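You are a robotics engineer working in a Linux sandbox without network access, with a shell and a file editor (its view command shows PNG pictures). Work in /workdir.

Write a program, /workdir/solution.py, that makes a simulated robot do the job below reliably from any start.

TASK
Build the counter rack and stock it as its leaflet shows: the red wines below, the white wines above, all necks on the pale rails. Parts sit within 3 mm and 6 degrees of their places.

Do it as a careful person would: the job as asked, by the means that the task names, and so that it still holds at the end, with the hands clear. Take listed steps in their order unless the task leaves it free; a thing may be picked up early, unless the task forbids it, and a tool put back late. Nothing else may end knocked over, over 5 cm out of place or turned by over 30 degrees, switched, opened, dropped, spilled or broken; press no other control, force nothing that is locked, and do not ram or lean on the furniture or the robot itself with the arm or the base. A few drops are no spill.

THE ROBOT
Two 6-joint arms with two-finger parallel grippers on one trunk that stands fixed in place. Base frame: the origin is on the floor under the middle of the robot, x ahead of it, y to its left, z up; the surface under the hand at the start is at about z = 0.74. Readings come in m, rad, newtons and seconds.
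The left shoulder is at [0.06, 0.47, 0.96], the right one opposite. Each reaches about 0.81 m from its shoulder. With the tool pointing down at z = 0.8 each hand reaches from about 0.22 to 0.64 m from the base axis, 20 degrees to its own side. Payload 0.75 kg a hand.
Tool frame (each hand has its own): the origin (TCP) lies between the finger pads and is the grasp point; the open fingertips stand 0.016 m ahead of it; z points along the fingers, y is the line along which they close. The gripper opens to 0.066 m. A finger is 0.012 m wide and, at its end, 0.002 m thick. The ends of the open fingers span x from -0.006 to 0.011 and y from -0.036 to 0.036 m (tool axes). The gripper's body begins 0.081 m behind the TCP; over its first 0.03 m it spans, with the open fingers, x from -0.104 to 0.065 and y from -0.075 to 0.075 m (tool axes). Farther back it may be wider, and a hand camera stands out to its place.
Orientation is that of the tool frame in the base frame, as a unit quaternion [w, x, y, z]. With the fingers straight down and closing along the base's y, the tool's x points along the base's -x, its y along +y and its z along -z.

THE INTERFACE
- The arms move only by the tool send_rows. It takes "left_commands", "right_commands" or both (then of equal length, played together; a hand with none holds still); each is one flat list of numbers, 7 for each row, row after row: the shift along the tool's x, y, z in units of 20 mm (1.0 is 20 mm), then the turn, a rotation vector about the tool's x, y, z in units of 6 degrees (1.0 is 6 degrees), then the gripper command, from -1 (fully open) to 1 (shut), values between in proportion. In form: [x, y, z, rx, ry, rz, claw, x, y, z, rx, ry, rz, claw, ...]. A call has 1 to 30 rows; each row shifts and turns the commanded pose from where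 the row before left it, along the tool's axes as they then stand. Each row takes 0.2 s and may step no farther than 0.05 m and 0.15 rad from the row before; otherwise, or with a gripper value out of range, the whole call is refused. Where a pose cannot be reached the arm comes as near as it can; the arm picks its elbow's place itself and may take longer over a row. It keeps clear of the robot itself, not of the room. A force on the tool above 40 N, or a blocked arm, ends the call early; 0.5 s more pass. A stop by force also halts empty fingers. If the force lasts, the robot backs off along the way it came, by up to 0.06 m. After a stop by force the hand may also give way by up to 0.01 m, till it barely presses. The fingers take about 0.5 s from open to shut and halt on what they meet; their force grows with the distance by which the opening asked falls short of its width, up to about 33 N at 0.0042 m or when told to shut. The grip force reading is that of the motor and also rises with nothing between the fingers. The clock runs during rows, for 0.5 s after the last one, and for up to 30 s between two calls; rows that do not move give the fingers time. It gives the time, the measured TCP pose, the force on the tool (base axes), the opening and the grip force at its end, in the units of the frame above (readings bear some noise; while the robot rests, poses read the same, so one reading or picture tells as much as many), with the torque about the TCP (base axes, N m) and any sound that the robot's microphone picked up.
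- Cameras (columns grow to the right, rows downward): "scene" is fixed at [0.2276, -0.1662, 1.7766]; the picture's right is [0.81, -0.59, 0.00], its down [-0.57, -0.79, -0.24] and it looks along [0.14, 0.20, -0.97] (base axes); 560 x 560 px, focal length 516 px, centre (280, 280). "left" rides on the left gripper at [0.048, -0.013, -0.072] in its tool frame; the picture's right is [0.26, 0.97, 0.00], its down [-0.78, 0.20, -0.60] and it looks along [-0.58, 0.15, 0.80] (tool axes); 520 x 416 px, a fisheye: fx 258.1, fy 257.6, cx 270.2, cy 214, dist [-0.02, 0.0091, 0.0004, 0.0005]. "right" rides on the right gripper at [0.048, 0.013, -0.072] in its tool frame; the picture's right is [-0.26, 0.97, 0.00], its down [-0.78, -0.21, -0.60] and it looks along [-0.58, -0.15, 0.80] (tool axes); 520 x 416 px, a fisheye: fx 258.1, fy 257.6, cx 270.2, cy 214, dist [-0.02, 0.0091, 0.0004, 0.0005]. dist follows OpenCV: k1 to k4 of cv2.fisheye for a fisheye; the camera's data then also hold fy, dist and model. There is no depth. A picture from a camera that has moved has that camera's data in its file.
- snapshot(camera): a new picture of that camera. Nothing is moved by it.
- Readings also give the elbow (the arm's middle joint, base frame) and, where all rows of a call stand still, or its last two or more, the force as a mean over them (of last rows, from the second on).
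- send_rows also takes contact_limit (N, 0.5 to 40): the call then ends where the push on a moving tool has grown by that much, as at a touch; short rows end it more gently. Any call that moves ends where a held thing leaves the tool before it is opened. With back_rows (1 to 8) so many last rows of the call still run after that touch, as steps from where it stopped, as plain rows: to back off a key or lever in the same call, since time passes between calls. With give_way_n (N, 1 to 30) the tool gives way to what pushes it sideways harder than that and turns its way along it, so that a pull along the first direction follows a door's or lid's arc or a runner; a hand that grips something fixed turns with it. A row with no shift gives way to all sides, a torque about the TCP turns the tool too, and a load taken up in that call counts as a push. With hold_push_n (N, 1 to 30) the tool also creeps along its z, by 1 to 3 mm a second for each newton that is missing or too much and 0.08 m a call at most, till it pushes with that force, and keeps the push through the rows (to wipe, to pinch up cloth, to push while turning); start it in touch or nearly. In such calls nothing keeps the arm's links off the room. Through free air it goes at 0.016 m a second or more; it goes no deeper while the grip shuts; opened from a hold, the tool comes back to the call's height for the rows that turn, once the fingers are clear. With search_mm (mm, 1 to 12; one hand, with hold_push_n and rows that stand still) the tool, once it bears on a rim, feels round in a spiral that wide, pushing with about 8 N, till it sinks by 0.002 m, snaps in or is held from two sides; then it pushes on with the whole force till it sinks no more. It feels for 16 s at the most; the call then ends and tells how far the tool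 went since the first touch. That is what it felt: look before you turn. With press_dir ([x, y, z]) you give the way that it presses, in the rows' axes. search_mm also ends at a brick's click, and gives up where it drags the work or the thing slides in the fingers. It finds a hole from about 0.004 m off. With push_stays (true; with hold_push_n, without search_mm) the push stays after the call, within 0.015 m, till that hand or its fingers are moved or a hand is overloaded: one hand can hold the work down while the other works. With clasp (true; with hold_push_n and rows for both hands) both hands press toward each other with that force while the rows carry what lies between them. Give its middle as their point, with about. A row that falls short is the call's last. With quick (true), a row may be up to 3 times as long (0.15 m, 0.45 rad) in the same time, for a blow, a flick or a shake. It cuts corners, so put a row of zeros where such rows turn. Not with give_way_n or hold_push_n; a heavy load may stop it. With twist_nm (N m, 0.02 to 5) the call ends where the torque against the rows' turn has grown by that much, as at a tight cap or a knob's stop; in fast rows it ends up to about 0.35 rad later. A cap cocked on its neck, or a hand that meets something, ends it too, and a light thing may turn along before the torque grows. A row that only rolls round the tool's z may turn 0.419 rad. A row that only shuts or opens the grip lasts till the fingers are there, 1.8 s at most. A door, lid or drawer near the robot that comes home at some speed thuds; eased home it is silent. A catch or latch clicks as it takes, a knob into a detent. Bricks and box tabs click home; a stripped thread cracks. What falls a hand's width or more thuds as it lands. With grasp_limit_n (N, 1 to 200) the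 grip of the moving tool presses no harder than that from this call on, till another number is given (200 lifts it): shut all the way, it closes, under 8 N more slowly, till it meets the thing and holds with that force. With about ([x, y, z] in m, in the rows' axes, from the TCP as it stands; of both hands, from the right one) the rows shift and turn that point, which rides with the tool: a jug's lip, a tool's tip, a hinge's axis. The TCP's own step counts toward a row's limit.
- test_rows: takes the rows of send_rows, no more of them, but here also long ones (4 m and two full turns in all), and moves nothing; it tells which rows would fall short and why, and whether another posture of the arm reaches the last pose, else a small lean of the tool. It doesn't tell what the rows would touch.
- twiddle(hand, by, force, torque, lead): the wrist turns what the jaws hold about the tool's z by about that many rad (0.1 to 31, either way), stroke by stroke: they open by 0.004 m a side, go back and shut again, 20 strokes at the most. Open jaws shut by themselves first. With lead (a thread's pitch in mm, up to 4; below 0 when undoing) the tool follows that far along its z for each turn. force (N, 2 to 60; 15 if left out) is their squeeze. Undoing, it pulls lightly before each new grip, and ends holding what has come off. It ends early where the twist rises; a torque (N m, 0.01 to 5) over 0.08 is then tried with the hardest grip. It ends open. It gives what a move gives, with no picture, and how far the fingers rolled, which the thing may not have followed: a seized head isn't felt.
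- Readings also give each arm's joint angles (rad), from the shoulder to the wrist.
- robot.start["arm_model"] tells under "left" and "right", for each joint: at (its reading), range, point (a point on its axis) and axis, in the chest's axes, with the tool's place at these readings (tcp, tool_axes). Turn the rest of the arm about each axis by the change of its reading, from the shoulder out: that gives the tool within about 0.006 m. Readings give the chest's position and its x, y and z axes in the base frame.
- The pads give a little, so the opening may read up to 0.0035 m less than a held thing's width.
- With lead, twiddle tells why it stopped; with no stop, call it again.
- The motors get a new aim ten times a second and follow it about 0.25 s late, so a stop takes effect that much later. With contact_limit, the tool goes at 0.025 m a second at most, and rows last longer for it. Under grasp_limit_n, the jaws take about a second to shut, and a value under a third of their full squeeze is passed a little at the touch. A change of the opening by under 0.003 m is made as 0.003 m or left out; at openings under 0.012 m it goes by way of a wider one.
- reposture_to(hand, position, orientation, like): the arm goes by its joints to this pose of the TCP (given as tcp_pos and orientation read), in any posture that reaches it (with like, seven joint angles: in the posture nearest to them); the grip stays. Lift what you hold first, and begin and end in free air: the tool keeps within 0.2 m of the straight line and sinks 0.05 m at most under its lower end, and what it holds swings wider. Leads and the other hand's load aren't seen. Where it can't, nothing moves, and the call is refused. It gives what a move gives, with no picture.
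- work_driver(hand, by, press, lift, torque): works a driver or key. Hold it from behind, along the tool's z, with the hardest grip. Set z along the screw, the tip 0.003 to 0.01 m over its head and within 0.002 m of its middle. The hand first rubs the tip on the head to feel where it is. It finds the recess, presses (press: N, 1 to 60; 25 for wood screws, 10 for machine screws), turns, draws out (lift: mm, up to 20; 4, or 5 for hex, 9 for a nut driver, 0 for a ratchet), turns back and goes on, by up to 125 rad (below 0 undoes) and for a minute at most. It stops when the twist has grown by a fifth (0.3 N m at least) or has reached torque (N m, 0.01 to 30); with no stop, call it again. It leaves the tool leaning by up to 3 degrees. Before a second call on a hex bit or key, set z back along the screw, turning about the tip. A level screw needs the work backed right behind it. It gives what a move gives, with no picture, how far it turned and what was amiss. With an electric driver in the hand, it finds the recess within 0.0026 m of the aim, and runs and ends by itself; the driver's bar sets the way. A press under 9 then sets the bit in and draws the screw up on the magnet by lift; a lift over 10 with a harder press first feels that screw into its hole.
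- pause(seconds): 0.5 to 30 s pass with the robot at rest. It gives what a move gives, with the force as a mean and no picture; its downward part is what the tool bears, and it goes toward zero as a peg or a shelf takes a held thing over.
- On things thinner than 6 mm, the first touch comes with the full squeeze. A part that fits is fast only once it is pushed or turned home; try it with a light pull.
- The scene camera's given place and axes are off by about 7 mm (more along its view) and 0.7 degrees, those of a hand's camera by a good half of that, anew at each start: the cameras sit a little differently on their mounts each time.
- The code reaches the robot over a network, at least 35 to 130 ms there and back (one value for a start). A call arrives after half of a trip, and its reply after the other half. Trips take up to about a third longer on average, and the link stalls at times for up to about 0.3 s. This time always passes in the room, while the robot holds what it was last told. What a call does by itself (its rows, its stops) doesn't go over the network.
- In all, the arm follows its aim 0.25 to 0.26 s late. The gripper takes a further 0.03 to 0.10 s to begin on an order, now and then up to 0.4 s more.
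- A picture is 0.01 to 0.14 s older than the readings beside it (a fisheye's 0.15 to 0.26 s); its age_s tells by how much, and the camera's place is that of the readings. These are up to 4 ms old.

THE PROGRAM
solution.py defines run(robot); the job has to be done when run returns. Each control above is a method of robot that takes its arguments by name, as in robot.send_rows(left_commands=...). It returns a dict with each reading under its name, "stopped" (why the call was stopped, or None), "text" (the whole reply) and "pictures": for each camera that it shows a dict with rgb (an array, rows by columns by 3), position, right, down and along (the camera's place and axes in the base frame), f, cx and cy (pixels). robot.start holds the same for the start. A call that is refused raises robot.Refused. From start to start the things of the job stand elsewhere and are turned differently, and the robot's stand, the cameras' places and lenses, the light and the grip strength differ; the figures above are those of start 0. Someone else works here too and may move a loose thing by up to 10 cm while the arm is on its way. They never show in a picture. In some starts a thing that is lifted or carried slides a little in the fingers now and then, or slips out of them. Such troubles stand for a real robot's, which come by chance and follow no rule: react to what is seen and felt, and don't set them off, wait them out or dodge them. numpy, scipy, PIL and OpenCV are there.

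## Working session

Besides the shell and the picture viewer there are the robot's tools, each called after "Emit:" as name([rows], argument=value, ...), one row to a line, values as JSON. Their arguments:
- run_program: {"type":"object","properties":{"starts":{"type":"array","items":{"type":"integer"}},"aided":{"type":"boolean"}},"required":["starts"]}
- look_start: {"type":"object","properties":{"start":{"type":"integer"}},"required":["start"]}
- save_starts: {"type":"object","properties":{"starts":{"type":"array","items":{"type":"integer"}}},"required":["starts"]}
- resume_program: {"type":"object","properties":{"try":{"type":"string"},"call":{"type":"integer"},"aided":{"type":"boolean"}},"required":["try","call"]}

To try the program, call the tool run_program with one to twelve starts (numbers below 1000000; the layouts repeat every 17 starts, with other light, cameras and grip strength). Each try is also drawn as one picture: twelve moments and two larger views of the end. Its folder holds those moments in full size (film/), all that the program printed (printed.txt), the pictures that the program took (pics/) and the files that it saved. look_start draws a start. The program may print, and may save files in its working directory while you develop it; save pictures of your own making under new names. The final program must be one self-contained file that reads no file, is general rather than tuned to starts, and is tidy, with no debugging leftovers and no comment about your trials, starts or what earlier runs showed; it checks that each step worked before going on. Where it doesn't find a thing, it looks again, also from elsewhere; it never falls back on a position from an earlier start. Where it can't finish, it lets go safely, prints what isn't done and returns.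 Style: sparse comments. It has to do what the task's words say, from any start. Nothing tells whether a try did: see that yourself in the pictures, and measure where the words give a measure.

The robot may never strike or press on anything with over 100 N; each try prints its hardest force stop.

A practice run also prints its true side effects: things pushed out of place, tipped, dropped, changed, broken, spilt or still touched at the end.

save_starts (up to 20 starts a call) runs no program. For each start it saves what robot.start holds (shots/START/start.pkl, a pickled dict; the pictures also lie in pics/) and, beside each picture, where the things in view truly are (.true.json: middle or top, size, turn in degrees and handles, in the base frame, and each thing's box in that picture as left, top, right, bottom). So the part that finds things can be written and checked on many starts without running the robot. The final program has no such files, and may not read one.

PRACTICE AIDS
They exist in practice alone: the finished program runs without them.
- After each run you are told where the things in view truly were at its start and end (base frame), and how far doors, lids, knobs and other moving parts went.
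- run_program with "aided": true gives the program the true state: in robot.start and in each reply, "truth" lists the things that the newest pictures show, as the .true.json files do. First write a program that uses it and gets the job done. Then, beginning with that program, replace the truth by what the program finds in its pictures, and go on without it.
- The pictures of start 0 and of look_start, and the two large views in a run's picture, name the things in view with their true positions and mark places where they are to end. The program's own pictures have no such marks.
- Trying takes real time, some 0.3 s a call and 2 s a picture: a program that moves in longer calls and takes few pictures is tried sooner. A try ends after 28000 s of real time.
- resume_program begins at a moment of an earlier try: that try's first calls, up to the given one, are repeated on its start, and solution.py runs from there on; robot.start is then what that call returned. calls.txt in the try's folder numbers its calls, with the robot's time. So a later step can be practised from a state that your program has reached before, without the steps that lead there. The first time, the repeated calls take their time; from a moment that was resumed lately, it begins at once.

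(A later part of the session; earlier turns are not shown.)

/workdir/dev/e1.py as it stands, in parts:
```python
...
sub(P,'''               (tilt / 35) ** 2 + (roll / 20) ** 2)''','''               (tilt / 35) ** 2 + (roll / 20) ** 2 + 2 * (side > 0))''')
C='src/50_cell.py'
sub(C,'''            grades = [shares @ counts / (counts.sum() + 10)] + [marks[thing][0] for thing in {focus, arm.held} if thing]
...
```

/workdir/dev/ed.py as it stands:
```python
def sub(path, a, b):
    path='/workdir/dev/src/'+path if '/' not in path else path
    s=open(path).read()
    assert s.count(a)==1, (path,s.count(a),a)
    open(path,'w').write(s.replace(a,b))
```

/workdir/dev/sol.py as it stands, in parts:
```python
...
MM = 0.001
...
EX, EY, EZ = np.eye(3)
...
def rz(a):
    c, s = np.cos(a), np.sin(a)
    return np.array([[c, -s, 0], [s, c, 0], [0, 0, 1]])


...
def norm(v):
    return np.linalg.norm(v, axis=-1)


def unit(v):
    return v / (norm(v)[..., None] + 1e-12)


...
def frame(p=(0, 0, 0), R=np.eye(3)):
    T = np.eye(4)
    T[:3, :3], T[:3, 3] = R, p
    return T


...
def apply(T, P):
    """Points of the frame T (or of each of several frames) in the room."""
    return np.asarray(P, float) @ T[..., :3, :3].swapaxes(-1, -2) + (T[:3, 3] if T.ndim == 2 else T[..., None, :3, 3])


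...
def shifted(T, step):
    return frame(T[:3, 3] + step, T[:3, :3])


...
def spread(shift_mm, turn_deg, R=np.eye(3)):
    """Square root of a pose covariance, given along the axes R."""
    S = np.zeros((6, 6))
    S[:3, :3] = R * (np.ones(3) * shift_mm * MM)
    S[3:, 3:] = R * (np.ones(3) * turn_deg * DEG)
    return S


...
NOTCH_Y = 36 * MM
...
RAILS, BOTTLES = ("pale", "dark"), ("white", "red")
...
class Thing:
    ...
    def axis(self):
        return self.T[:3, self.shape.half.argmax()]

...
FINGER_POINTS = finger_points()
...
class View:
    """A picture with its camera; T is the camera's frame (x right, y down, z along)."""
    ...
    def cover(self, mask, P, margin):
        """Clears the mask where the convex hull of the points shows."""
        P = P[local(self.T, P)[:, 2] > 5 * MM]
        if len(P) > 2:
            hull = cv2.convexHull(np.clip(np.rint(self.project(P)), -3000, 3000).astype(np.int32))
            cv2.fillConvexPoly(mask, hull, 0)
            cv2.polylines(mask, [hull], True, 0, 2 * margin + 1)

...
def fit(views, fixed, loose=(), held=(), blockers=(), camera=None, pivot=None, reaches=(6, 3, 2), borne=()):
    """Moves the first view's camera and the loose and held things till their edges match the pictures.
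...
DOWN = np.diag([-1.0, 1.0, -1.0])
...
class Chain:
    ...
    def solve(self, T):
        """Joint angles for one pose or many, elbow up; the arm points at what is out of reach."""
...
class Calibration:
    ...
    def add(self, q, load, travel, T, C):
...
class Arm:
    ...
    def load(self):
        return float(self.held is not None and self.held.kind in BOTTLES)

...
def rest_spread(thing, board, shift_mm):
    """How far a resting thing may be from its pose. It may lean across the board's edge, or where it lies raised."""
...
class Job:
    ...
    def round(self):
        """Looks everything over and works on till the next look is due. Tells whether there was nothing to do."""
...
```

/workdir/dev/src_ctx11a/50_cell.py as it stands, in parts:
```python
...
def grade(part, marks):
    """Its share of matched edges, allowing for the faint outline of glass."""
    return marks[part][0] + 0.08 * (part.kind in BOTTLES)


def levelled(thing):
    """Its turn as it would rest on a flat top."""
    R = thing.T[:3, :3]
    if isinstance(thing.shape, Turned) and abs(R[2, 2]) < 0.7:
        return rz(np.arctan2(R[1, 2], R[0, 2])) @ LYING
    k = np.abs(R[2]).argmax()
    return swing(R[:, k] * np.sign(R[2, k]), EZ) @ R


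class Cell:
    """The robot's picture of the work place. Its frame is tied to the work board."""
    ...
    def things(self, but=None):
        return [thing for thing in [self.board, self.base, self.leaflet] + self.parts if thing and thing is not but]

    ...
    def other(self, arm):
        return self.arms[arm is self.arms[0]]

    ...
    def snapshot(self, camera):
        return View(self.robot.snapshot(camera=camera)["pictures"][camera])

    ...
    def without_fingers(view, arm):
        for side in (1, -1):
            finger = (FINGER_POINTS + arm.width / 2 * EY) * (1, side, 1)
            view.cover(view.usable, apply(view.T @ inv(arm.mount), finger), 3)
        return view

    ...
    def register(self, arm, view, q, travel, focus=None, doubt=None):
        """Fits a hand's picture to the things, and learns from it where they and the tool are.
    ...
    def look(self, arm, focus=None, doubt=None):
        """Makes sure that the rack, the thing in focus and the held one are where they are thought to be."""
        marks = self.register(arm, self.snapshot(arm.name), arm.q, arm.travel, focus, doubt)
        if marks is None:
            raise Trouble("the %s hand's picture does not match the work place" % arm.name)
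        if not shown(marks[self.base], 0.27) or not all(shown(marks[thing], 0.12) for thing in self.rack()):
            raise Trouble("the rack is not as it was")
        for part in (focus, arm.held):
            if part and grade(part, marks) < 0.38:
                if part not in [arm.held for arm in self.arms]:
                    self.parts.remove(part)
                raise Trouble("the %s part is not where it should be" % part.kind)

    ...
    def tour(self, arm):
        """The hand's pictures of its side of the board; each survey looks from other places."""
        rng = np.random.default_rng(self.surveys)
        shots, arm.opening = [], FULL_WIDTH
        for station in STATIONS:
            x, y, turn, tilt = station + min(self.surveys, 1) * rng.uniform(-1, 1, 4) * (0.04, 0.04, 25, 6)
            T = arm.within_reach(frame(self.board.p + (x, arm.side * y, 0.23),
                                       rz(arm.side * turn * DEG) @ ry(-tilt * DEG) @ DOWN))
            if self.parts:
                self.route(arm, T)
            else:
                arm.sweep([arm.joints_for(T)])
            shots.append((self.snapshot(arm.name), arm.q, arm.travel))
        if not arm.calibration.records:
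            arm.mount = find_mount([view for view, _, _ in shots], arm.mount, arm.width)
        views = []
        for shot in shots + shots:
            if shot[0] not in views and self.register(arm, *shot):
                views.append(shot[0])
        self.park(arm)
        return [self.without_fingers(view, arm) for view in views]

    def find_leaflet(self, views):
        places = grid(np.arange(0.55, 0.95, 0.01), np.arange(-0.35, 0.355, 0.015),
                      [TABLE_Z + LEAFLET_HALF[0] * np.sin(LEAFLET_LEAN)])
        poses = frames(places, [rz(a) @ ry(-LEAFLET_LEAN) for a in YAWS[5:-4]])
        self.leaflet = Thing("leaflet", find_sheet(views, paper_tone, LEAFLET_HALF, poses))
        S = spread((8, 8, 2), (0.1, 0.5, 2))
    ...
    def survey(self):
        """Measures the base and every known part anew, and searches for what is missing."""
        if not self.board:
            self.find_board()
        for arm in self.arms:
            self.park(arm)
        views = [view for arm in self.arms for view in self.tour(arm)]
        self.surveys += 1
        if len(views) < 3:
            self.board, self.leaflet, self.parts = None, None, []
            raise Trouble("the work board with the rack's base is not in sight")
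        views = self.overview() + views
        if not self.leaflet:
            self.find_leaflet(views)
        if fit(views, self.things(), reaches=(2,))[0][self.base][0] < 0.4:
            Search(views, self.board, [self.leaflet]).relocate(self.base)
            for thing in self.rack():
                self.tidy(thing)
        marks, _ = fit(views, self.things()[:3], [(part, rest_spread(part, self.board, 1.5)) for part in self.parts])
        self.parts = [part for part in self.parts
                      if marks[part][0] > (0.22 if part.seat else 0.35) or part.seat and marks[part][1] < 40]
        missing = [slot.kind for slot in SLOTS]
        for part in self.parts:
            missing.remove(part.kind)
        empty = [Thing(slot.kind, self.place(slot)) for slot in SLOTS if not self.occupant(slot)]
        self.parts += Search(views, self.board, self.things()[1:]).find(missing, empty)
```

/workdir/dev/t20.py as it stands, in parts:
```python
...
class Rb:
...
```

View /workdir/v/a.png

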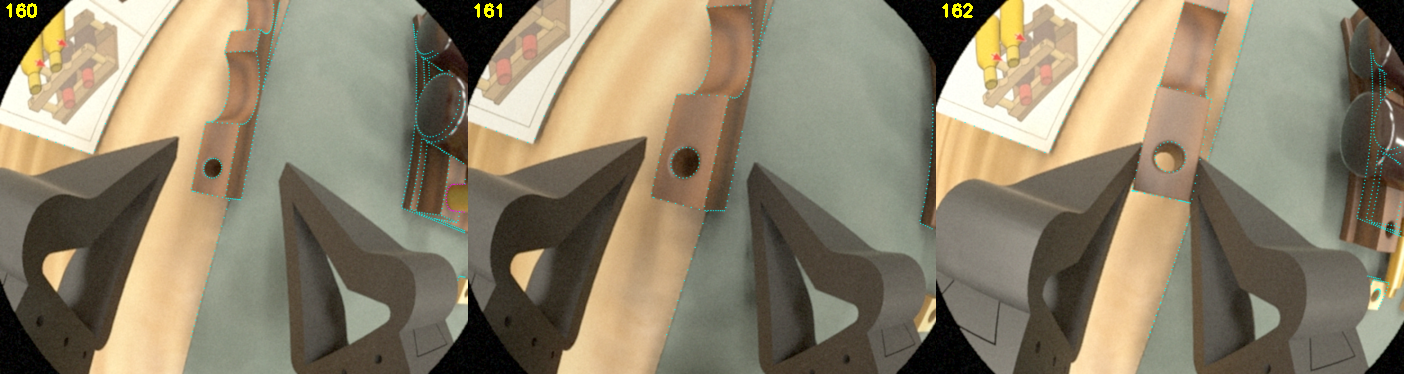

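```bash
cd /workdir/dev; cat > t79.py <<'E'
import sys,glob,re,numpy as np,collections
G=collections.defaultdict(list)
for f in sorted(sum((glob.glob(f'/workdir/runs/{p}*/trace.txt') for p in sys.argv[1:]),[])):
    ph=None
    for l in open(f):
        if 'TAKE' in l: kind=l.split()[2];ph='pass' if 'giver' in l else 'take';n=0
        if 'PUT' in l: ph='put'
        m=re.search(r'(focus|held) ([\d.]+)/(\d+).*err\[(.*?)\]',l)
        if m and ph:
            e=np.linalg.norm(list(map(float,m.group(4).split())))
            k='rail' if kind in('pale','dark') else 'post' if kind=='post' else kind
            key=(k,'held' if m.group(1)=='held' else ph,'BAD' if e>15 else 'ok')
            G[key].append((float(m.group(2)),f.split('/')[-2],l.split()[2]))
for k in sorted(G):
    v=np.array([x[0] for x in G[k]]);print(k,len(v),np.percentile(v,[0,1,5,25,50,95,100]).round(2),sorted(G[k])[:2] if k[2]=='ok' and k[0]=='rail' else '')
E
python t79.py 028 029 03 04
cat > t80.py <<'E'
from t75 import *
import re,os
from multiprocessing import Pool
def one(run):
    out=[];L=load(run);last=[];st=pickle.load(open('/workdir/shots/0/start.pkl','rb'))
    for l in open(glob.glob(f'/workdir/runs/{run}/trace.txt')[0]):
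        m=re.search(r' look (\d+) c',l)
        if m: last.append(int(m.group(1)))
        if 'SURVEY' in l and last[-1]>12:
            views=[];tr={}
            for i in last[-8:]:
                e=L[i];v=View(e['pic']);v.T=e['T']
                for side in (1,-1): v.cover(v.usable,apply(e['tool'],(FINGER_POINTS+e['width']/2*EY)*(1,side,1)),3)
                views.append(v)
                for t in e['truth']['things'] if isinstance(e['truth'],dict) else e['truth']: tr[(t['name'],tuple(t['centre']))]=t
            tt=[Thing(*r) for r in e['things']]
            off=[np.array(t['centre']) for t in tr.values() if 'base' in t['name']][-1]-0.02*EZ-tt[1].p
            marks,_=fit(views,tt[:3],[(p,rest_spread(p,tt[0],1.5)) for p in tt[3:]])
            cov=sum(p.kind in RAILS and p.p[2]>0.84 for p in tt[3:])
            for p in tt[3:]:
                d=min([norm(np.array(t['centre'])-off-p.p) for t in tr.values() if p.kind in t['name']],default=1)
                out.append((p.kind,'rack' if p.p[2]>0.79 else 'loose','cov' if cov and p.kind in('post','red') else '','BAD' if d>0.015 else 'ok',*marks[p],run))
    return out
runs=[os.path.basename(os.path.dirname(f)) for p in sys.argv[1:] for f in glob.glob(f'/workdir/runs/{p}*/log00.pkl')]
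import collections;G=collections.defaultdict(list)
with Pool(4) as P:
    for o in P.map(one,runs):
        for r in o: G[r[:4]].append(r[4:6])
for k in sorted(G):
    v=np.array(G[k]);print(k,len(v),np.percentile(v[:,0],[0,5,25,50,95,100]).round(2),np.percentile(v[:,1],[0,50]))
E
OMP_NUM_THREADS=1 python t80.py 037 039 046
```

```text
('post', 'held', 'BAD') 1 [0.48 0.48 0.48 0.48 0.48 0.48 0.48] 
('post', 'held', 'ok') 3966 [0.46 0.57 0.61 0.66 0.7  0.79 0.86] 
('post', 'put', 'BAD') 2 [0.17 0.17 0.18 0.22 0.28 0.38 0.39] 
('post', 'put', 'ok') 244 [0.54 0.63 0.68 0.75 0.78 0.84 0.86] 
('post', 'take', 'BAD') 4 [0.25 0.25 0.26 0.32 0.34 0.53 0.56] 
('post', 'take', 'ok') 640 [0.32 0.42 0.55 0.65 0.7  0.8  0.85] 
('rail', 'held', 'BAD') 267 [0.37 0.39 0.41 0.46 0.48 0.59 0.78] 
('rail', 'held', 'ok') 2044 [0.44 0.52 0.61 0.66 0.69 0.77 0.82] [(0.44, '037_start224', '175'), (0.48, '037_start224', '186')]
('rail', 'pass', 'ok') 15 [0.46 0.48 0.55 0.66 0.75 0.85 0.86] [(0.46, '031_start205', '191'), (0.59, '046_start154', '183')]
('rail', 'put', 'BAD') 5 [0.42 0.42 0.42 0.44 0.44 0.79 0.81] 
('rail', 'put', 'ok') 116 [0.54 0.56 0.61 0.69 0.73 0.87 0.88] [(0.54, '028_start58', '191'), (0.56, '032_start211', '162')]
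('rail', 'take', 'BAD') 17 [0.24 0.24 0.26 0.45 0.46 0.66 0.68] 
('rail', 'take', 'ok') 323 [0.37 0.53 0.58 0.65 0.7  0.86 0.92] [(0.37, '039_start210', '170'), (0.51, '031_start205', '186')]
('red', 'held', 'ok') 1403 [0.36 0.41 0.43 0.49 0.53 0.61 0.69] 
('red', 'put', 'ok') 161 [0.47 0.48 0.5  0.57 0.64 0.74 0.79] 
('red', 'take', 'ok') 345 [0.44 0.47 0.51 0.56 0.61 0.75 0.81] 
('white', 'held', 'ok') 837 [0.47 0.53 0.58 0.61 0.64 0.7  0.73] 
('white', 'put', 'ok') 108 [0.66 0.68 0.68 0.72 0.73 0.76 0.78] 
('white', 'take', 'BAD') 1 [0.29 0.29 0.29 0.29 0.29 0.29 0.29] 
('white', 'take', 'ok') 234 [0.55 0.59 0.63 0.68 0.71 0.76 0.81] 
('dark', 'loose', '', 'ok') 35 [0.72 0.72 0.75 0.77 0.83 0.85] [552.7807 808.5784]
('dark', 'rack', '', 'ok') 27 [0.62 0.63 0.66 0.7  0.77 0.77] [292.6371 462.0203]
('pale', 'loose', '', 'BAD') 3 [0.33 0.34 0.35 0.36 0.4  0.41] [543.0082 644.5963]
('pale', 'loose', '', 'ok') 20 [0.52 0.6  0.66 0.75 0.77 0.79] [280.3243 795.3578]
('pale', 'rack', '', 'BAD') 6 [0.23 0.23 0.24 0.25 0.32 0.34] [367.7502 503.9786]
('pale', 'rack', '', 'ok') 29 [0.71 0.72 0.75 0.77 0.83 0.89] [185.6784 242.2434]
('post', 'loose', '', 'BAD') 6 [0.38 0.42 0.53 0.56 0.62 0.62] [19.5099 25.5448]
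('post', 'loose', '', 'ok') 7 [0.38 0.39 0.43 0.65 0.72 0.72] [61.6465 99.2166]
('post', 'loose', 'cov', 'BAD') 3 [0.5  0.5  0.52 0.54 0.57 0.57] [14.2363 20.1051]
('post', 'loose', 'cov', 'ok') 4 [0.41 0.41 0.42 0.43 0.46 0.46] [ 98.6508 104.2921]
('post', 'rack', '', 'BAD') 1 [0.24 0.24 0.24 0.24 0.24 0.24] [141.4194 141.4194]
('post', 'rack', '', 'ok') 80 [0.69 0.73 0.77 0.79 0.82 0.83] [ 47.2957 115.6504]
('post', 'rack', 'cov', 'BAD') 13 [0.11 0.13 0.37 0.42 0.6  0.61] [11.0185 36.3483]
('post', 'rack', 'cov', 'ok') 136 [0.38 0.42 0.52 0.57 0.79 0.81] [ 7.061  29.8243]
('red', 'loose', '', 'ok') 1 [0.77 0.77 0.77 0.77 0.77 0.77] [389.8243 389.8243]
('red', 'loose', 'cov', 'ok') 3 [0.67 0.67 0.67 0.68 0.69 0.69] [278.0539 314.0323]
('red', 'rack', '', 'ok') 47 [0.6  0.61 0.64 0.66 0.7  0.71] [249.1509 319.1586]
('red', 'rack', 'cov', 'ok') 75 [0.4  0.49 0.57 0.6  0.68 0.72] [ 57.5575 125.0541]
('white', 'loose', '', 'ok') 80 [0.45 0.49 0.52 0.55 0.63 0.71] [234.853  318.5144]
('white', 'rack', '', 'ok') 46 [0.58 0.59 0.62 0.64 0.7  0.73] [216.8467 324.9395]
```

```bash
cd /workdir/dev; sed -n '/^def fit/,/^def [a-z]/p' src/30_vision.py | head -30; cat > e3.py <<'E'
from ed import sub
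sub('50_cell.py','''def levelled(thing):''','''def notch_off(view, rail, blockers):
    """Whether the picture shows the rail one notch farther along, where much of its outline is the same."""
    copies = [Thing(rail.kind, shifted(rail.T, k * 2 * NOTCH_Y * rail.axis)) for k in (0, -1, 1)]
    matched = [np.prod(fit([view], [], [(copy, spread(1, 0.5))], blockers=blockers, reaches=(3, 2))[0][copy])
               for copy in copies]
    return max(matched) > 1.1 * matched[0]


def levelled(thing):''')
sub('50_cell.py','''        marks = self.register(arm, self.snapshot(arm.name), arm.q, arm.travel, focus, doubt)
''','''        view = self.snapshot(arm.name)
        marks = self.register(arm, view, arm.q, arm.travel, focus, doubt)
''')
sub('50_cell.py','''        for part in (focus, arm.held):
            if part and grade(part, marks) < 0.38:
                if part not in [arm.held for arm in self.arms]:
                    self.parts.remove(part)
''','''        self.without_fingers(view, arm)
        for part in {focus, arm.held} - {None}:
            lying = part not in [arm.held for arm in self.arms]
            if grade(part, marks) < 0.38 or lying and part.kind in RAILS and notch_off(view, part, self.things(part)):
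                if lying:
                    self.parts.remove(part)
''')
sub('50_cell.py','''        self.parts = [part for part in self.parts
                      if marks[part][0] > (0.22 if part.seat else 0.35) or part.seat and marks[part][1] < 40]
''','''        self.parts = [part for part in self.parts if part.seat and marks[part][1] < 40
                      or marks[part][0] > (0.5 if part.kind in RAILS else 0.3 if part.seat else 0.35)]
''')
E
python e3.py; ./build.sh dev; cat > t81.py <<'E'
from t75 import *
import os
from multiprocessing import Pool
def one(run):
    out=[]
    for i,e in enumerate(load(run)):
        k=e['focus']
        if k is None or e['held'] or e['things'][k][0] not in RAILS: continue
        tt=[Thing(*r) for r in e['things']];rail=tt.pop(k)
        v=View(e['pic']);v.T=e['T']
        for side in (1,-1): v.cover(v.usable,apply(e['tool'],(FINGER_POINTS+e['width']/2*EY)*(1,side,1)),3)
        copies = [Thing(rail.kind, shifted(rail.T, k * 2 * NOTCH_Y * rail.axis)) for k in (0, -1, 1)]
        m = [np.prod(fit([v], [], [(copy, spread(1, 0.5))], blockers=tt, reaches=(3, 2))[0][copy]) for copy in copies]
        out.append((round(max(m[1:])/m[0],2),run,i,rail.kind,round(e['marks'][k][0],2)))
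    return out
runs=[os.path.basename(os.path.dirname(f)) for p in sys.argv[1:] for f in glob.glob(f'/workdir/runs/{p}*/log00.pkl')]
with Pool(4) as P: R=sorted(sum(P.map(one,runs),[]))
print(len(R),np.percentile([r[0] for r in R],[5,50,90]))
for r in R[-22:]: print(*r)
E
OMP_NUM_THREADS=1 python t81.py 037 039 046
```

```text
def fit(views, fixed, loose=(), held=(), blockers=(), camera=None, pivot=None, reaches=(6, 3, 2), borne=()):
    """Moves the first view's camera and the loose and held things till their edges match the pictures.

    camera is the spread of that camera's pose about the pivot; loose and held are pairs of thing and
    spread. Held things ride with the camera, and borne ones with the first loose thing. Gives each thing's
    share of matched edges with the number of its edges in sight, and the covariance of each moved pose.
    """
    pairs = list(loose) + list(held)
    things = list(fixed) + [thing for thing, _ in pairs]
    riding = [thing for thing, _ in held]
    spreads = [np.zeros((6, 6)) if camera is None else camera] + [S for _, S in pairs]
    pivot = views[0].eye if pivot is None else pivot
    first = [views[0].T] + [thing.T for thing, _ in pairs]
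    x = np.zeros(6 * len(spreads))
    seen = {}
    for reach in reaches:
        blocks = []
        for view in views:
            if reach > 2 or view not in seen:
                points = [thing.edges(view.eye)[:, :3] for thing in things]
                P, ends = np.vstack(points), np.cumsum([len(some) for some in points])
                visible = view.visible(P, things + list(blockers))
                # Edges that pass close behind a held thing would be taken for its own outline.
                behind = np.flatnonzero(visible[:ends[-1 - len(riding)]])
                for thing in riding[1:]:
                    visible[behind] &= ~thing.hides(P[behind], view.eye, 1.5 * MM)
                seen[view] = np.split(visible, ends[:-1])
            for i, thing in enumerate(things):
                if seen[view][i].any():
                    outline = Outline(view, thing, seen[view][i])
210 [0.46  0.59  0.801]
0.8 039_start306 99 dark 0.75
0.81 037_start229 127 dark 0.58
0.81 037_start232 173 dark 0.69
0.81 046_start159 296 pale 0.8
0.83 046_start154 176 dark 0.61
0.83 046_start156 453 dark 0.69
0.84 037_start222 122 dark 0.64
0.85 037_start222 136 dark 0.69
0.86 046_start159 297 pale 0.66
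1.0 046_start176 128 pale 0.35
1.1 039_start210 170 dark 0.37
1.19 046_start156 337 pale 0.46
1.2 046_start156 365 pale 0.45
1.23 046_start156 355 pale 0.44
1.24 046_start156 364 pale 0.46
1.28 046_start156 336 pale 0.45
1.32 046_start156 231 pale 0.42
1.51 046_start156 158 pale 0.45
1.51 046_start156 241 pale 0.47
1.6 046_start156 240 pale 0.47
1.69 046_start156 327 pale 0.44
1.9 046_start156 157 pale 0.45
```

```bash
cd /workdir/dev; cat > e3.py <<'E'
from ed import sub
sub('50_cell.py','max(matched) > 1.1 * matched[0]','max(matched) > matched[0]')
E
python e3.py; ./build.sh dev; nproc; cat > t82.py <<'E'
from t75 import *
import os,re,collections,copy
from multiprocessing import Pool
st=pickle.load(open('/workdir/shots/0/start.pkl','rb'))
def one(run):
    out=[];L=load(run);firsts=[];new=False
    for l in open(f'/workdir/runs/{run}/trace.txt'):
        if 'TAKE' in l and 'giver' not in l: new=True
        m=re.search(r' look (\d+) c',l)
        if m and new: firsts.append(int(m.group(1)));new=False
    c=Cell(Rb(st));arms={a.name:a for a in c.arms};rng=np.random.default_rng(len(L))
    home={a:a.chain.solve(frame(a.chain.shoulder + rz(0.8*a.side) @ (0.27, 0, 0.08), rz(0.8*a.side) @ DOWN)) for a in c.arms}
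    for i,e in enumerate(L):
        a=arms[e['arm']];c.other(a).q=home[c.other(a)]
        a.travel+=1.3*norm(e['q']-a.q);a.q=e['q'];a.mount=e['mount'];a.width=e['width']
        if i in firsts and e['marks'] and e['focus'] is not None and e['marks'][e['focus']][0]>0.44:
            for trial in range(3):
                tt=[Thing(*r) for r in e['things']];c.board,c.base,c.leaflet=tt[:3];c.parts=tt[3:];p=tt[e['focus']];true=p.p.copy()
                d=unit(p.axis*(1,1,0)+1e-4)*rng.choice([-1,1]) if trial<2 and abs(p.axis[2])<.7 else unit(np.r_[rng.normal(size=2),0])
                d=d*rng.uniform(0.02,0.1)+rng.normal(size=3)*(0.004,0.004,0)
                p.T=shifted(p.T,d);cal=copy.deepcopy(a.calibration);c.snapshot=lambda n:View(e['pic']);rec={}
                reg=Cell.register
                c.register=lambda *x:rec.setdefault('m',reg(c,*x))
                try: c.look(a,p,rest_spread(p,c.board,3.5));r='found' if norm(p.p-true)<0.005 else 'WRONG'
                except Trouble as t: r='lost'
                out.append((p.kind,r,round(norm(p.p-true)*1e3),round(rec['m'][p][0],2) if rec.get('m') else 0,round(e['marks'][e['focus']][0],2),run,i))
                a.calibration=cal
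        a.calibration.add(a.q,float(e['held'] and e['things'][-1][0] in BOTTLES),a.travel,e['tool'],spread(0.2,0.07)**2)
    return out
runs=[os.path.basename(os.path.dirname(f)) for p in sys.argv[1:] for f in glob.glob(f'/workdir/runs/{p}*/log00.pkl')]
with Pool(os.cpu_count()) as P: R=sum(P.map(one,runs),[])
print(sorted(collections.Counter(r[:2] for r in R).items()))
for r in sorted(R):
    if r[1]=='WRONG': print(*r)
E
time OMP_NUM_THREADS=1 python t82.py 037
```

```text
2
[(('dark', 'WRONG'), 2), (('dark', 'found'), 12), (('dark', 'lost'), 22), (('pale', 'WRONG'), 5), (('pale', 'found'), 7), (('pale', 'lost'), 24), (('post', 'WRONG'), 37), (('post', 'found'), 29), (('post', 'lost'), 96), (('red', 'WRONG'), 51), (('red', 'found'), 17), (('red', 'lost'), 22), (('white', 'WRONG'), 35), (('white', 'found'), 23), (('white', 'lost'), 14)]
dark WRONG 14 0.48 0.7 037_start229 126
dark WRONG 102 0.55 0.68 037_start232 148
pale WRONG 5 0.7 0.7 037_start222 137
pale WRONG 27 0.48 0.69 037_start231 181
pale WRONG 55 0.39 0.86 037_start229 162
pale WRONG 55 0.57 0.83 037_start220 101
pale WRONG 113 0.5 0.73 037_start227 115
post WRONG 29 0.39 0.61 037_start232 31
post WRONG 56 0.51 0.8 037_start231 107
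post WRONG 56 0.82 0.58 037_start228 8
post WRONG 58 0.56 0.65 037_start228 61
post WRONG 61 0.51 0.75 037_start220 77
post WRONG 64 0.53 0.77 037_start229 56
post WRONG 64 0.53 0.77 037_start229 56
post WRONG 64 0.54 0.83 037_start231 8
post WRONG 64 0.58 0.85 037_start223 105
post WRONG 67 0.39 0.7 037_start222 77
post WRONG 67 0.42 0.76 037_start217 40
post WRONG 69 0.65 0.78 037_start226 100
post WRONG 70 0.56 0.61 037_start232 31
post WRONG 74 0.48 0.78 037_start227 59
post WRONG 76 0.64 0.69 037_start228 116
post WRONG 77 0.59 0.72 037_start224 117
post WRONG 77 0.63 0.7 037_start223 76
post WRONG 77 0.68 0.69 037_start228 116
post WRONG 78 0.75 0.74 037_start231 59
post WRONG 79 0.62 0.73 037_start220 63
post WRONG 79 0.72 0.7 037_start232 89
post WRONG 80 0.81 0.65 037_start227 101
post WRONG 82 0.6 0.76 037_start222 109
post WRONG 84 0.66 0.76 037_start225 97
post WRONG 84 0.77 0.76 037_start225 50
post WRONG 84 0.82 0.76 037_start229 40
post WRONG 87 0.55 0.77 037_start217 69
post WRONG 87 0.71 0.77 037_start226 82
post WRONG 87 0.81 0.65 037_start227 101
post WRONG 88 0.43 0.71 037_start223 89
post WRONG 90 0.61 0.75 037_start220 77
post WRONG 91 0.4 0.72 037_start226 68
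post WRONG 95 0.87 0.65 037_start228 61
post WRONG 95 0.89 0.65 037_start228 61
post WRONG 98 0.72 0.73 037_start220 63
post WRONG 101 0.53 0.76 037_start222 109
post WRONG 111 0.84 0.72 037_start226 68
red WRONG 21 0.51 0.74 037_start225 27
red WRONG 22 0.41 0.6 037_start232 8
red WRONG 24 0.5 0.7 037_start228 33
red WRONG 26 0.39 0.66 037_start223 34
red WRONG 32 0.45 0.62 037_start217 8
red WRONG 32 0.45 0.75 037_start227 20
red WRONG 33 0.56 0.72 037_start220 19
red WRONG 39 0.36 0.56 037_start227 8
red WRONG 39 0.51 0.63 037_start225 38
red WRONG 40 0.43 0.56 037_start231 43
red WRONG 41 0.38 0.75 037_start227 20
red WRONG 43 0.33 0.53 037_start229 8
red WRONG 43 0.41 0.71 037_start225 8
red WRONG 47 0.35 0.53 037_start229 8
red WRONG 48 0.35 0.75 037_start232 21
red WRONG 48 0.51 0.75 037_start226 21
red WRONG 52 0.42 0.75 037_start232 21
red WRONG 53 0.42 0.56 037_start228 48
red WRONG 53 0.48 0.63 037_start225 38
red WRONG 53 0.5 0.63 037_start224 60
red WRONG 53 0.53 0.71 037_start222 25
red WRONG 53 0.53 0.71 037_start225 8
red WRONG 53 0.54 0.72 037_start220 19
red WRONG 54 0.34 0.56 037_start227 8
red WRONG 54 0.45 0.65 037_start226 32
red WRONG 55 0.43 0.65 037_start220 31
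red WRONG 56 0.44 0.78 037_start217 21
red WRONG 57 0.38 0.56 037_start228 48
red WRONG 57 0.43 0.66 037_start223 34
red WRONG 57 0.49 0.76 037_start222 36
red WRONG 57 0.5 0.75 037_start226 21
red WRONG 66 0.39 0.63 037_start225 38
red WRONG 75 0.42 0.73 037_start224 33
red WRONG 75 0.45 0.75 037_start231 32
red WRONG 82 0.41 0.63 037_start231 21
red WRONG 82 0.42 0.71 037_start222 25
red WRONG 82 0.42 0.74 037_start225 27
red WRONG 82 0.45 0.63 037_start224 60
red WRONG 82 0.52 0.73 037_start226 8
red WRONG 83 0.45 0.73 037_start226 8
red WRONG 84 0.38 0.63 037_start231 21
red WRONG 84 0.38 0.74 037_start220 8
red WRONG 84 0.38 0.74 037_start220 8
red WRONG 90 0.35 0.73 037_start224 33
red WRONG 90 0.36 0.76 037_start222 36
red WRONG 90 0.62 0.63 037_start231 21
red WRONG 91 0.31 0.74 037_start220 8
red WRONG 91 0.32 0.71 037_start225 8
red WRONG 91 0.41 0.71 037_start222 25
red WRONG 101 0.42 0.78 037_start217 21
red WRONG 112 0.3 0.63 037_start223 49
white WRONG 10 0.44 0.74 037_start223 158
white WRONG 22 0.42 0.71 037_start229 189
white WRONG 23 0.39 0.76 037_start223 148
white WRONG 32 0.38 0.7 037_start228 161
white WRONG 32 0.49 0.69 037_start229 176
white WRONG 41 0.33 0.69 037_start232 202
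white WRONG 41 0.34 0.69 037_start222 175
white WRONG 41 0.35 0.73 037_start225 143
white WRONG 41 0.35 0.74 037_start231 212
white WRONG 41 0.43 0.74 037_start226 175
white WRONG 42 0.34 0.76 037_start231 200
white WRONG 42 0.42 0.72 037_start217 160
white WRONG 44 0.31 0.72 037_start217 160
white WRONG 44 0.32 0.7 037_start228 178
white WRONG 44 0.34 0.71 037_start229 189
white WRONG 44 0.34 0.73 037_start226 165
white WRONG 45 0.38 0.76 037_start223 148
white WRONG 46 0.48 0.69 037_start232 191
white WRONG 53 0.41 0.61 037_start227 161
white WRONG 54 0.36 0.69 037_start225 155
white WRONG 54 0.46 0.69 037_start232 191
white WRONG 54 0.53 0.63 037_start227 149
white WRONG 55 0.49 0.74 037_start217 147
white WRONG 56 0.4 0.74 037_start222 162
white WRONG 56 0.45 0.76 037_start231 200
white WRONG 57 0.42 0.76 037_start223 148
white WRONG 65 0.4 0.74 037_start217 147
white WRONG 75 0.36 0.69 037_start225 155
white WRONG 82 0.31 0.71 037_start220 152
white WRONG 84 0.3 0.69 037_start225 155
white WRONG 88 0.83 0.73 037_start225 143
white WRONG 89 0.4 0.74 037_start223 158
white WRONG 94 0.41 0.7 037_start228 161
white WRONG 105 0.37 0.76 037_start231 200
white WRONG 109 0.39 0.71 037_start229 189
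real	2m24.201s
user	4m31.086s
sys	0m3.888s
```

```bash
cd /workdir/dev; cat > e3.py <<'E'
from ed import sub
sub('50_cell.py','''def notch_off(view, rail, blockers):
    """Whether the picture shows the rail one notch farther along, where much of its outline is the same."""
    copies = [Thing(rail.kind, shifted(rail.T, k * 2 * NOTCH_Y * rail.axis)) for k in (0, -1, 1)]
    matched = [np.prod(fit([view], [], [(copy, spread(1, 0.5))], blockers=blockers, reaches=(3, 2))[0][copy])
               for copy in copies]
    return max(matched) > matched[0]
''','''def farther_along(view, part, blockers):
    """Whether the picture rather shows the part elsewhere along its axis, where its long edges match as well."""
    def matched(shift):
        copy = Thing(part.kind, shifted(part.T, shift * MM * part.axis))
        return np.prod(fit([view], [], [(copy, spread(2, 0.7))], blockers=blockers, reaches=(5, 2, 2))[0][copy])

    return part.kind != "post" and max(map(matched, np.r_[-108:-10:8, 20:110:8])) > 1.05 * matched(0)
''')
sub('50_cell.py','lying and part.kind in RAILS and notch_off(view, part, self.things(part))','lying and farther_along(view, part, self.things(part))')
E
python e3.py; ./build.sh dev; cat > t81.py <<'E'
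from t75 import *
import os
from multiprocessing import Pool
def one(run):
    out=[]
    for i,e in enumerate(load(run)):
        k=e['focus']
        if k is None or e['held'] or e['things'][k][0]=='post': continue
        tt=[Thing(*r) for r in e['things']];part=tt.pop(k)
        v=View(e['pic']);v.T=e['T']
        for side in (1,-1): v.cover(v.usable,apply(e['tool'],(FINGER_POINTS+e['width']/2*EY)*(1,side,1)),3)
        def matched(shift):
            copy = Thing(part.kind, shifted(part.T, shift * MM * part.axis))
            return np.prod(fit([v], [], [(copy, spread(2, 0.7))], blockers=tt, reaches=(5, 2, 2))[0][copy])
        t0=time.time();m0=matched(0);m=max((matched(s),s) for s in np.r_[-108:-10:8, 20:110:8])
        out.append((round(m[0]/m0,2),m[1],round(m0),run,i,part.kind,round(e['marks'][k][0],2),round(part.p[2],3),round(time.time()-t0,1)))
    return out
runs=[os.path.basename(os.path.dirname(f)) for p in sys.argv[1:] for f in glob.glob(f'/workdir/runs/{p}*/log00.pkl')]
with Pool(2) as P: R=sorted(sum(P.map(one,runs),[]))
for k in RAILS+BOTTLES: print(k,np.percentile([r[0] for r in R if r[5]==k],[5,50,90,99]))
for r in R[-26:]: print(*r)
E
time OMP_NUM_THREADS=1 python t81.py 037 046
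```

```text
pale [0.51  0.62  1.228 1.85 ]
dark [0.54   0.67   0.81   0.8528]
white [0.496  0.55   0.62   0.7372]
red [0.54 0.65 0.78 0.85]
0.83 -68 75 046_start143 46 red 0.55 0.796 0.2
0.83 -12 89 046_start159 214 dark 0.63 0.764 0.1
0.83 76 86 046_start159 296 pale 0.8 0.759 0.1
0.84 -76 150 037_start222 136 dark 0.69 0.849 0.1
0.85 -68 71 046_start160 48 red 0.55 0.797 0.2
0.85 -44 67 046_start156 67 red 0.52 0.798 0.2
0.85 -28 58 046_start159 203 red 0.44 0.795 0.2
0.85 -12 108 037_start228 145 dark 0.61 0.762 0.2
0.85 -12 119 046_start160 129 dark 0.64 0.762 0.2
0.85 20 64 037_start223 51 red 0.5 0.776 0.2
0.87 -76 129 046_start156 453 dark 0.69 0.764 0.2
0.87 76 71 046_start159 297 pale 0.66 0.758 0.1
0.96 -76 82 046_start156 158 pale 0.45 0.764 0.2
1.0 -12 124 046_start159 295 pale 0.57 0.759 0.1
1.17 -68 96 046_start156 337 pale 0.46 0.764 0.1
1.21 -68 91 046_start156 365 pale 0.45 0.764 0.2
1.24 -76 103 046_start156 364 pale 0.46 0.764 0.1
1.27 -68 102 046_start156 355 pale 0.44 0.764 0.1
1.29 -68 102 046_start156 336 pale 0.45 0.764 0.1
1.31 -68 118 046_start156 241 pale 0.47 0.764 0.2
1.35 -68 132 046_start156 231 pale 0.42 0.764 0.2
1.62 -68 140 046_start156 240 pale 0.47 0.764 0.2
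1.73 -68 101 046_start156 327 pale 0.44 0.764 0.2
1.73 -44 36 046_start176 128 pale 0.35 0.764 0.1
1.85 -76 101 046_start156 157 pale 0.45 0.764 0.1
1.85 -52 103 046_start156 156 pale 0.46 0.764 0.2
real	0m43.267s
user	1m17.176s
sys	0m3.148s
```

```bash
cd /workdir; grep -n "108" dev/src/*.py; grep -n "def farther_along" -A32 dev/src/*.py; wc -l dev/src/*.py; cat dev/build.sh
```

```text
dev/src/50_cell.py:41:    return part.kind != "post" and max(map(matched, np.r_[-108:-10:8, 20:110:8])) > 1.05 * matched(0)
dev/src/50_cell.py:35:def farther_along(view, part, blockers):
dev/src/50_cell.py-36-    """Whether the picture rather shows the part elsewhere along its axis, where its long edges match as well."""
dev/src/50_cell.py-37-    def matched(shift):
dev/src/50_cell.py-38-        copy = Thing(part.kind, shifted(part.T, shift * MM * part.axis))
dev/src/50_cell.py-39-        return np.prod(fit([view], [], [(copy, spread(2, 0.7))], blockers=blockers, reaches=(5, 2, 2))[0][copy])
dev/src/50_cell.py-40-
dev/src/50_cell.py-41-    return part.kind != "post" and max(map(matched, np.r_[-108:-10:8, 20:110:8])) > 1.05 * matched(0)
dev/src/50_cell.py-42-
dev/src/50_cell.py-43-
dev/src/50_cell.py-44-def levelled(thing):
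dev/src/50_cell.py-45-    """Its turn as it would rest on a flat top."""
dev/src/50_cell.py-46-    R = thing.T[:3, :3]
dev/src/50_cell.py-47-    if isinstance(thing.shape, Turned) and abs(R[2, 2]) < 0.7:
dev/src/50_cell.py-48-        return rz(np.arctan2(R[1, 2], R[0, 2])) @ LYING
dev/src/50_cell.py-49-    k = np.abs(R[2]).argmax()
dev/src/50_cell.py-50-    return swing(R[:, k] * np.sign(R[2, k]), EZ) @ R
dev/src/50_cell.py-51-
dev/src/50_cell.py-52-
dev/src/50_cell.py-53-class Cell:
dev/src/50_cell.py-54-    """The robot's picture of the work place. Its frame is tied to the work board."""
dev/src/50_cell.py-55-
dev/src/50_cell.py-56-    def __init__(self, robot):
dev/src/50_cell.py-57-        self.robot = robot
dev/src/50_cell.py-58-        self.arms = [Arm(robot, "left"), Arm(robot, "right")]
dev/src/50_cell.py-59-        self.board = self.base = self.leaflet = self.scene_pose = None
dev/src/50_cell.py-60-        self.parts, self.shunned = [], []
dev/src/50_cell.py-61-        self.surveys = 0
dev/src/50_cell.py-62-
dev/src/50_cell.py-63-    def things(self, but=None):
dev/src/50_cell.py-64-        return [thing for thing in [self.board, self.base, self.leaflet] + self.parts if thing and thing is not but]
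dev/src/50_cell.py-65-
dev/src/50_cell.py-66-    def place(self, slot):
dev/src/50_cell.py-67-        return self.base.T @ slot.pose
   121 dev/src/10_geom.py
   327 dev/src/20_shapes.py
   285 dev/src/30_vision.py
   352 dev/src/40_arm.py
   192 dev/src/45_search.py
   331 dev/src/50_cell.py
   169 dev/src/60_plan.py
   421 dev/src/70_job.py
  2198 total
#!/bin/bash
# build.sh [dev|final]: dev/sol.py always; solution.py with or without the harness
cd /workdir; cat dev/src/*.py > dev/sol.py
[ "$1" = dev ] && cat dev/sol.py dev/harness.py > solution.py
[ "$1" = final ] && cp dev/sol.py solution.py
python -m pyflakes dev/sol.py 2>/dev/null; python -m py_compile dev/sol.py
```

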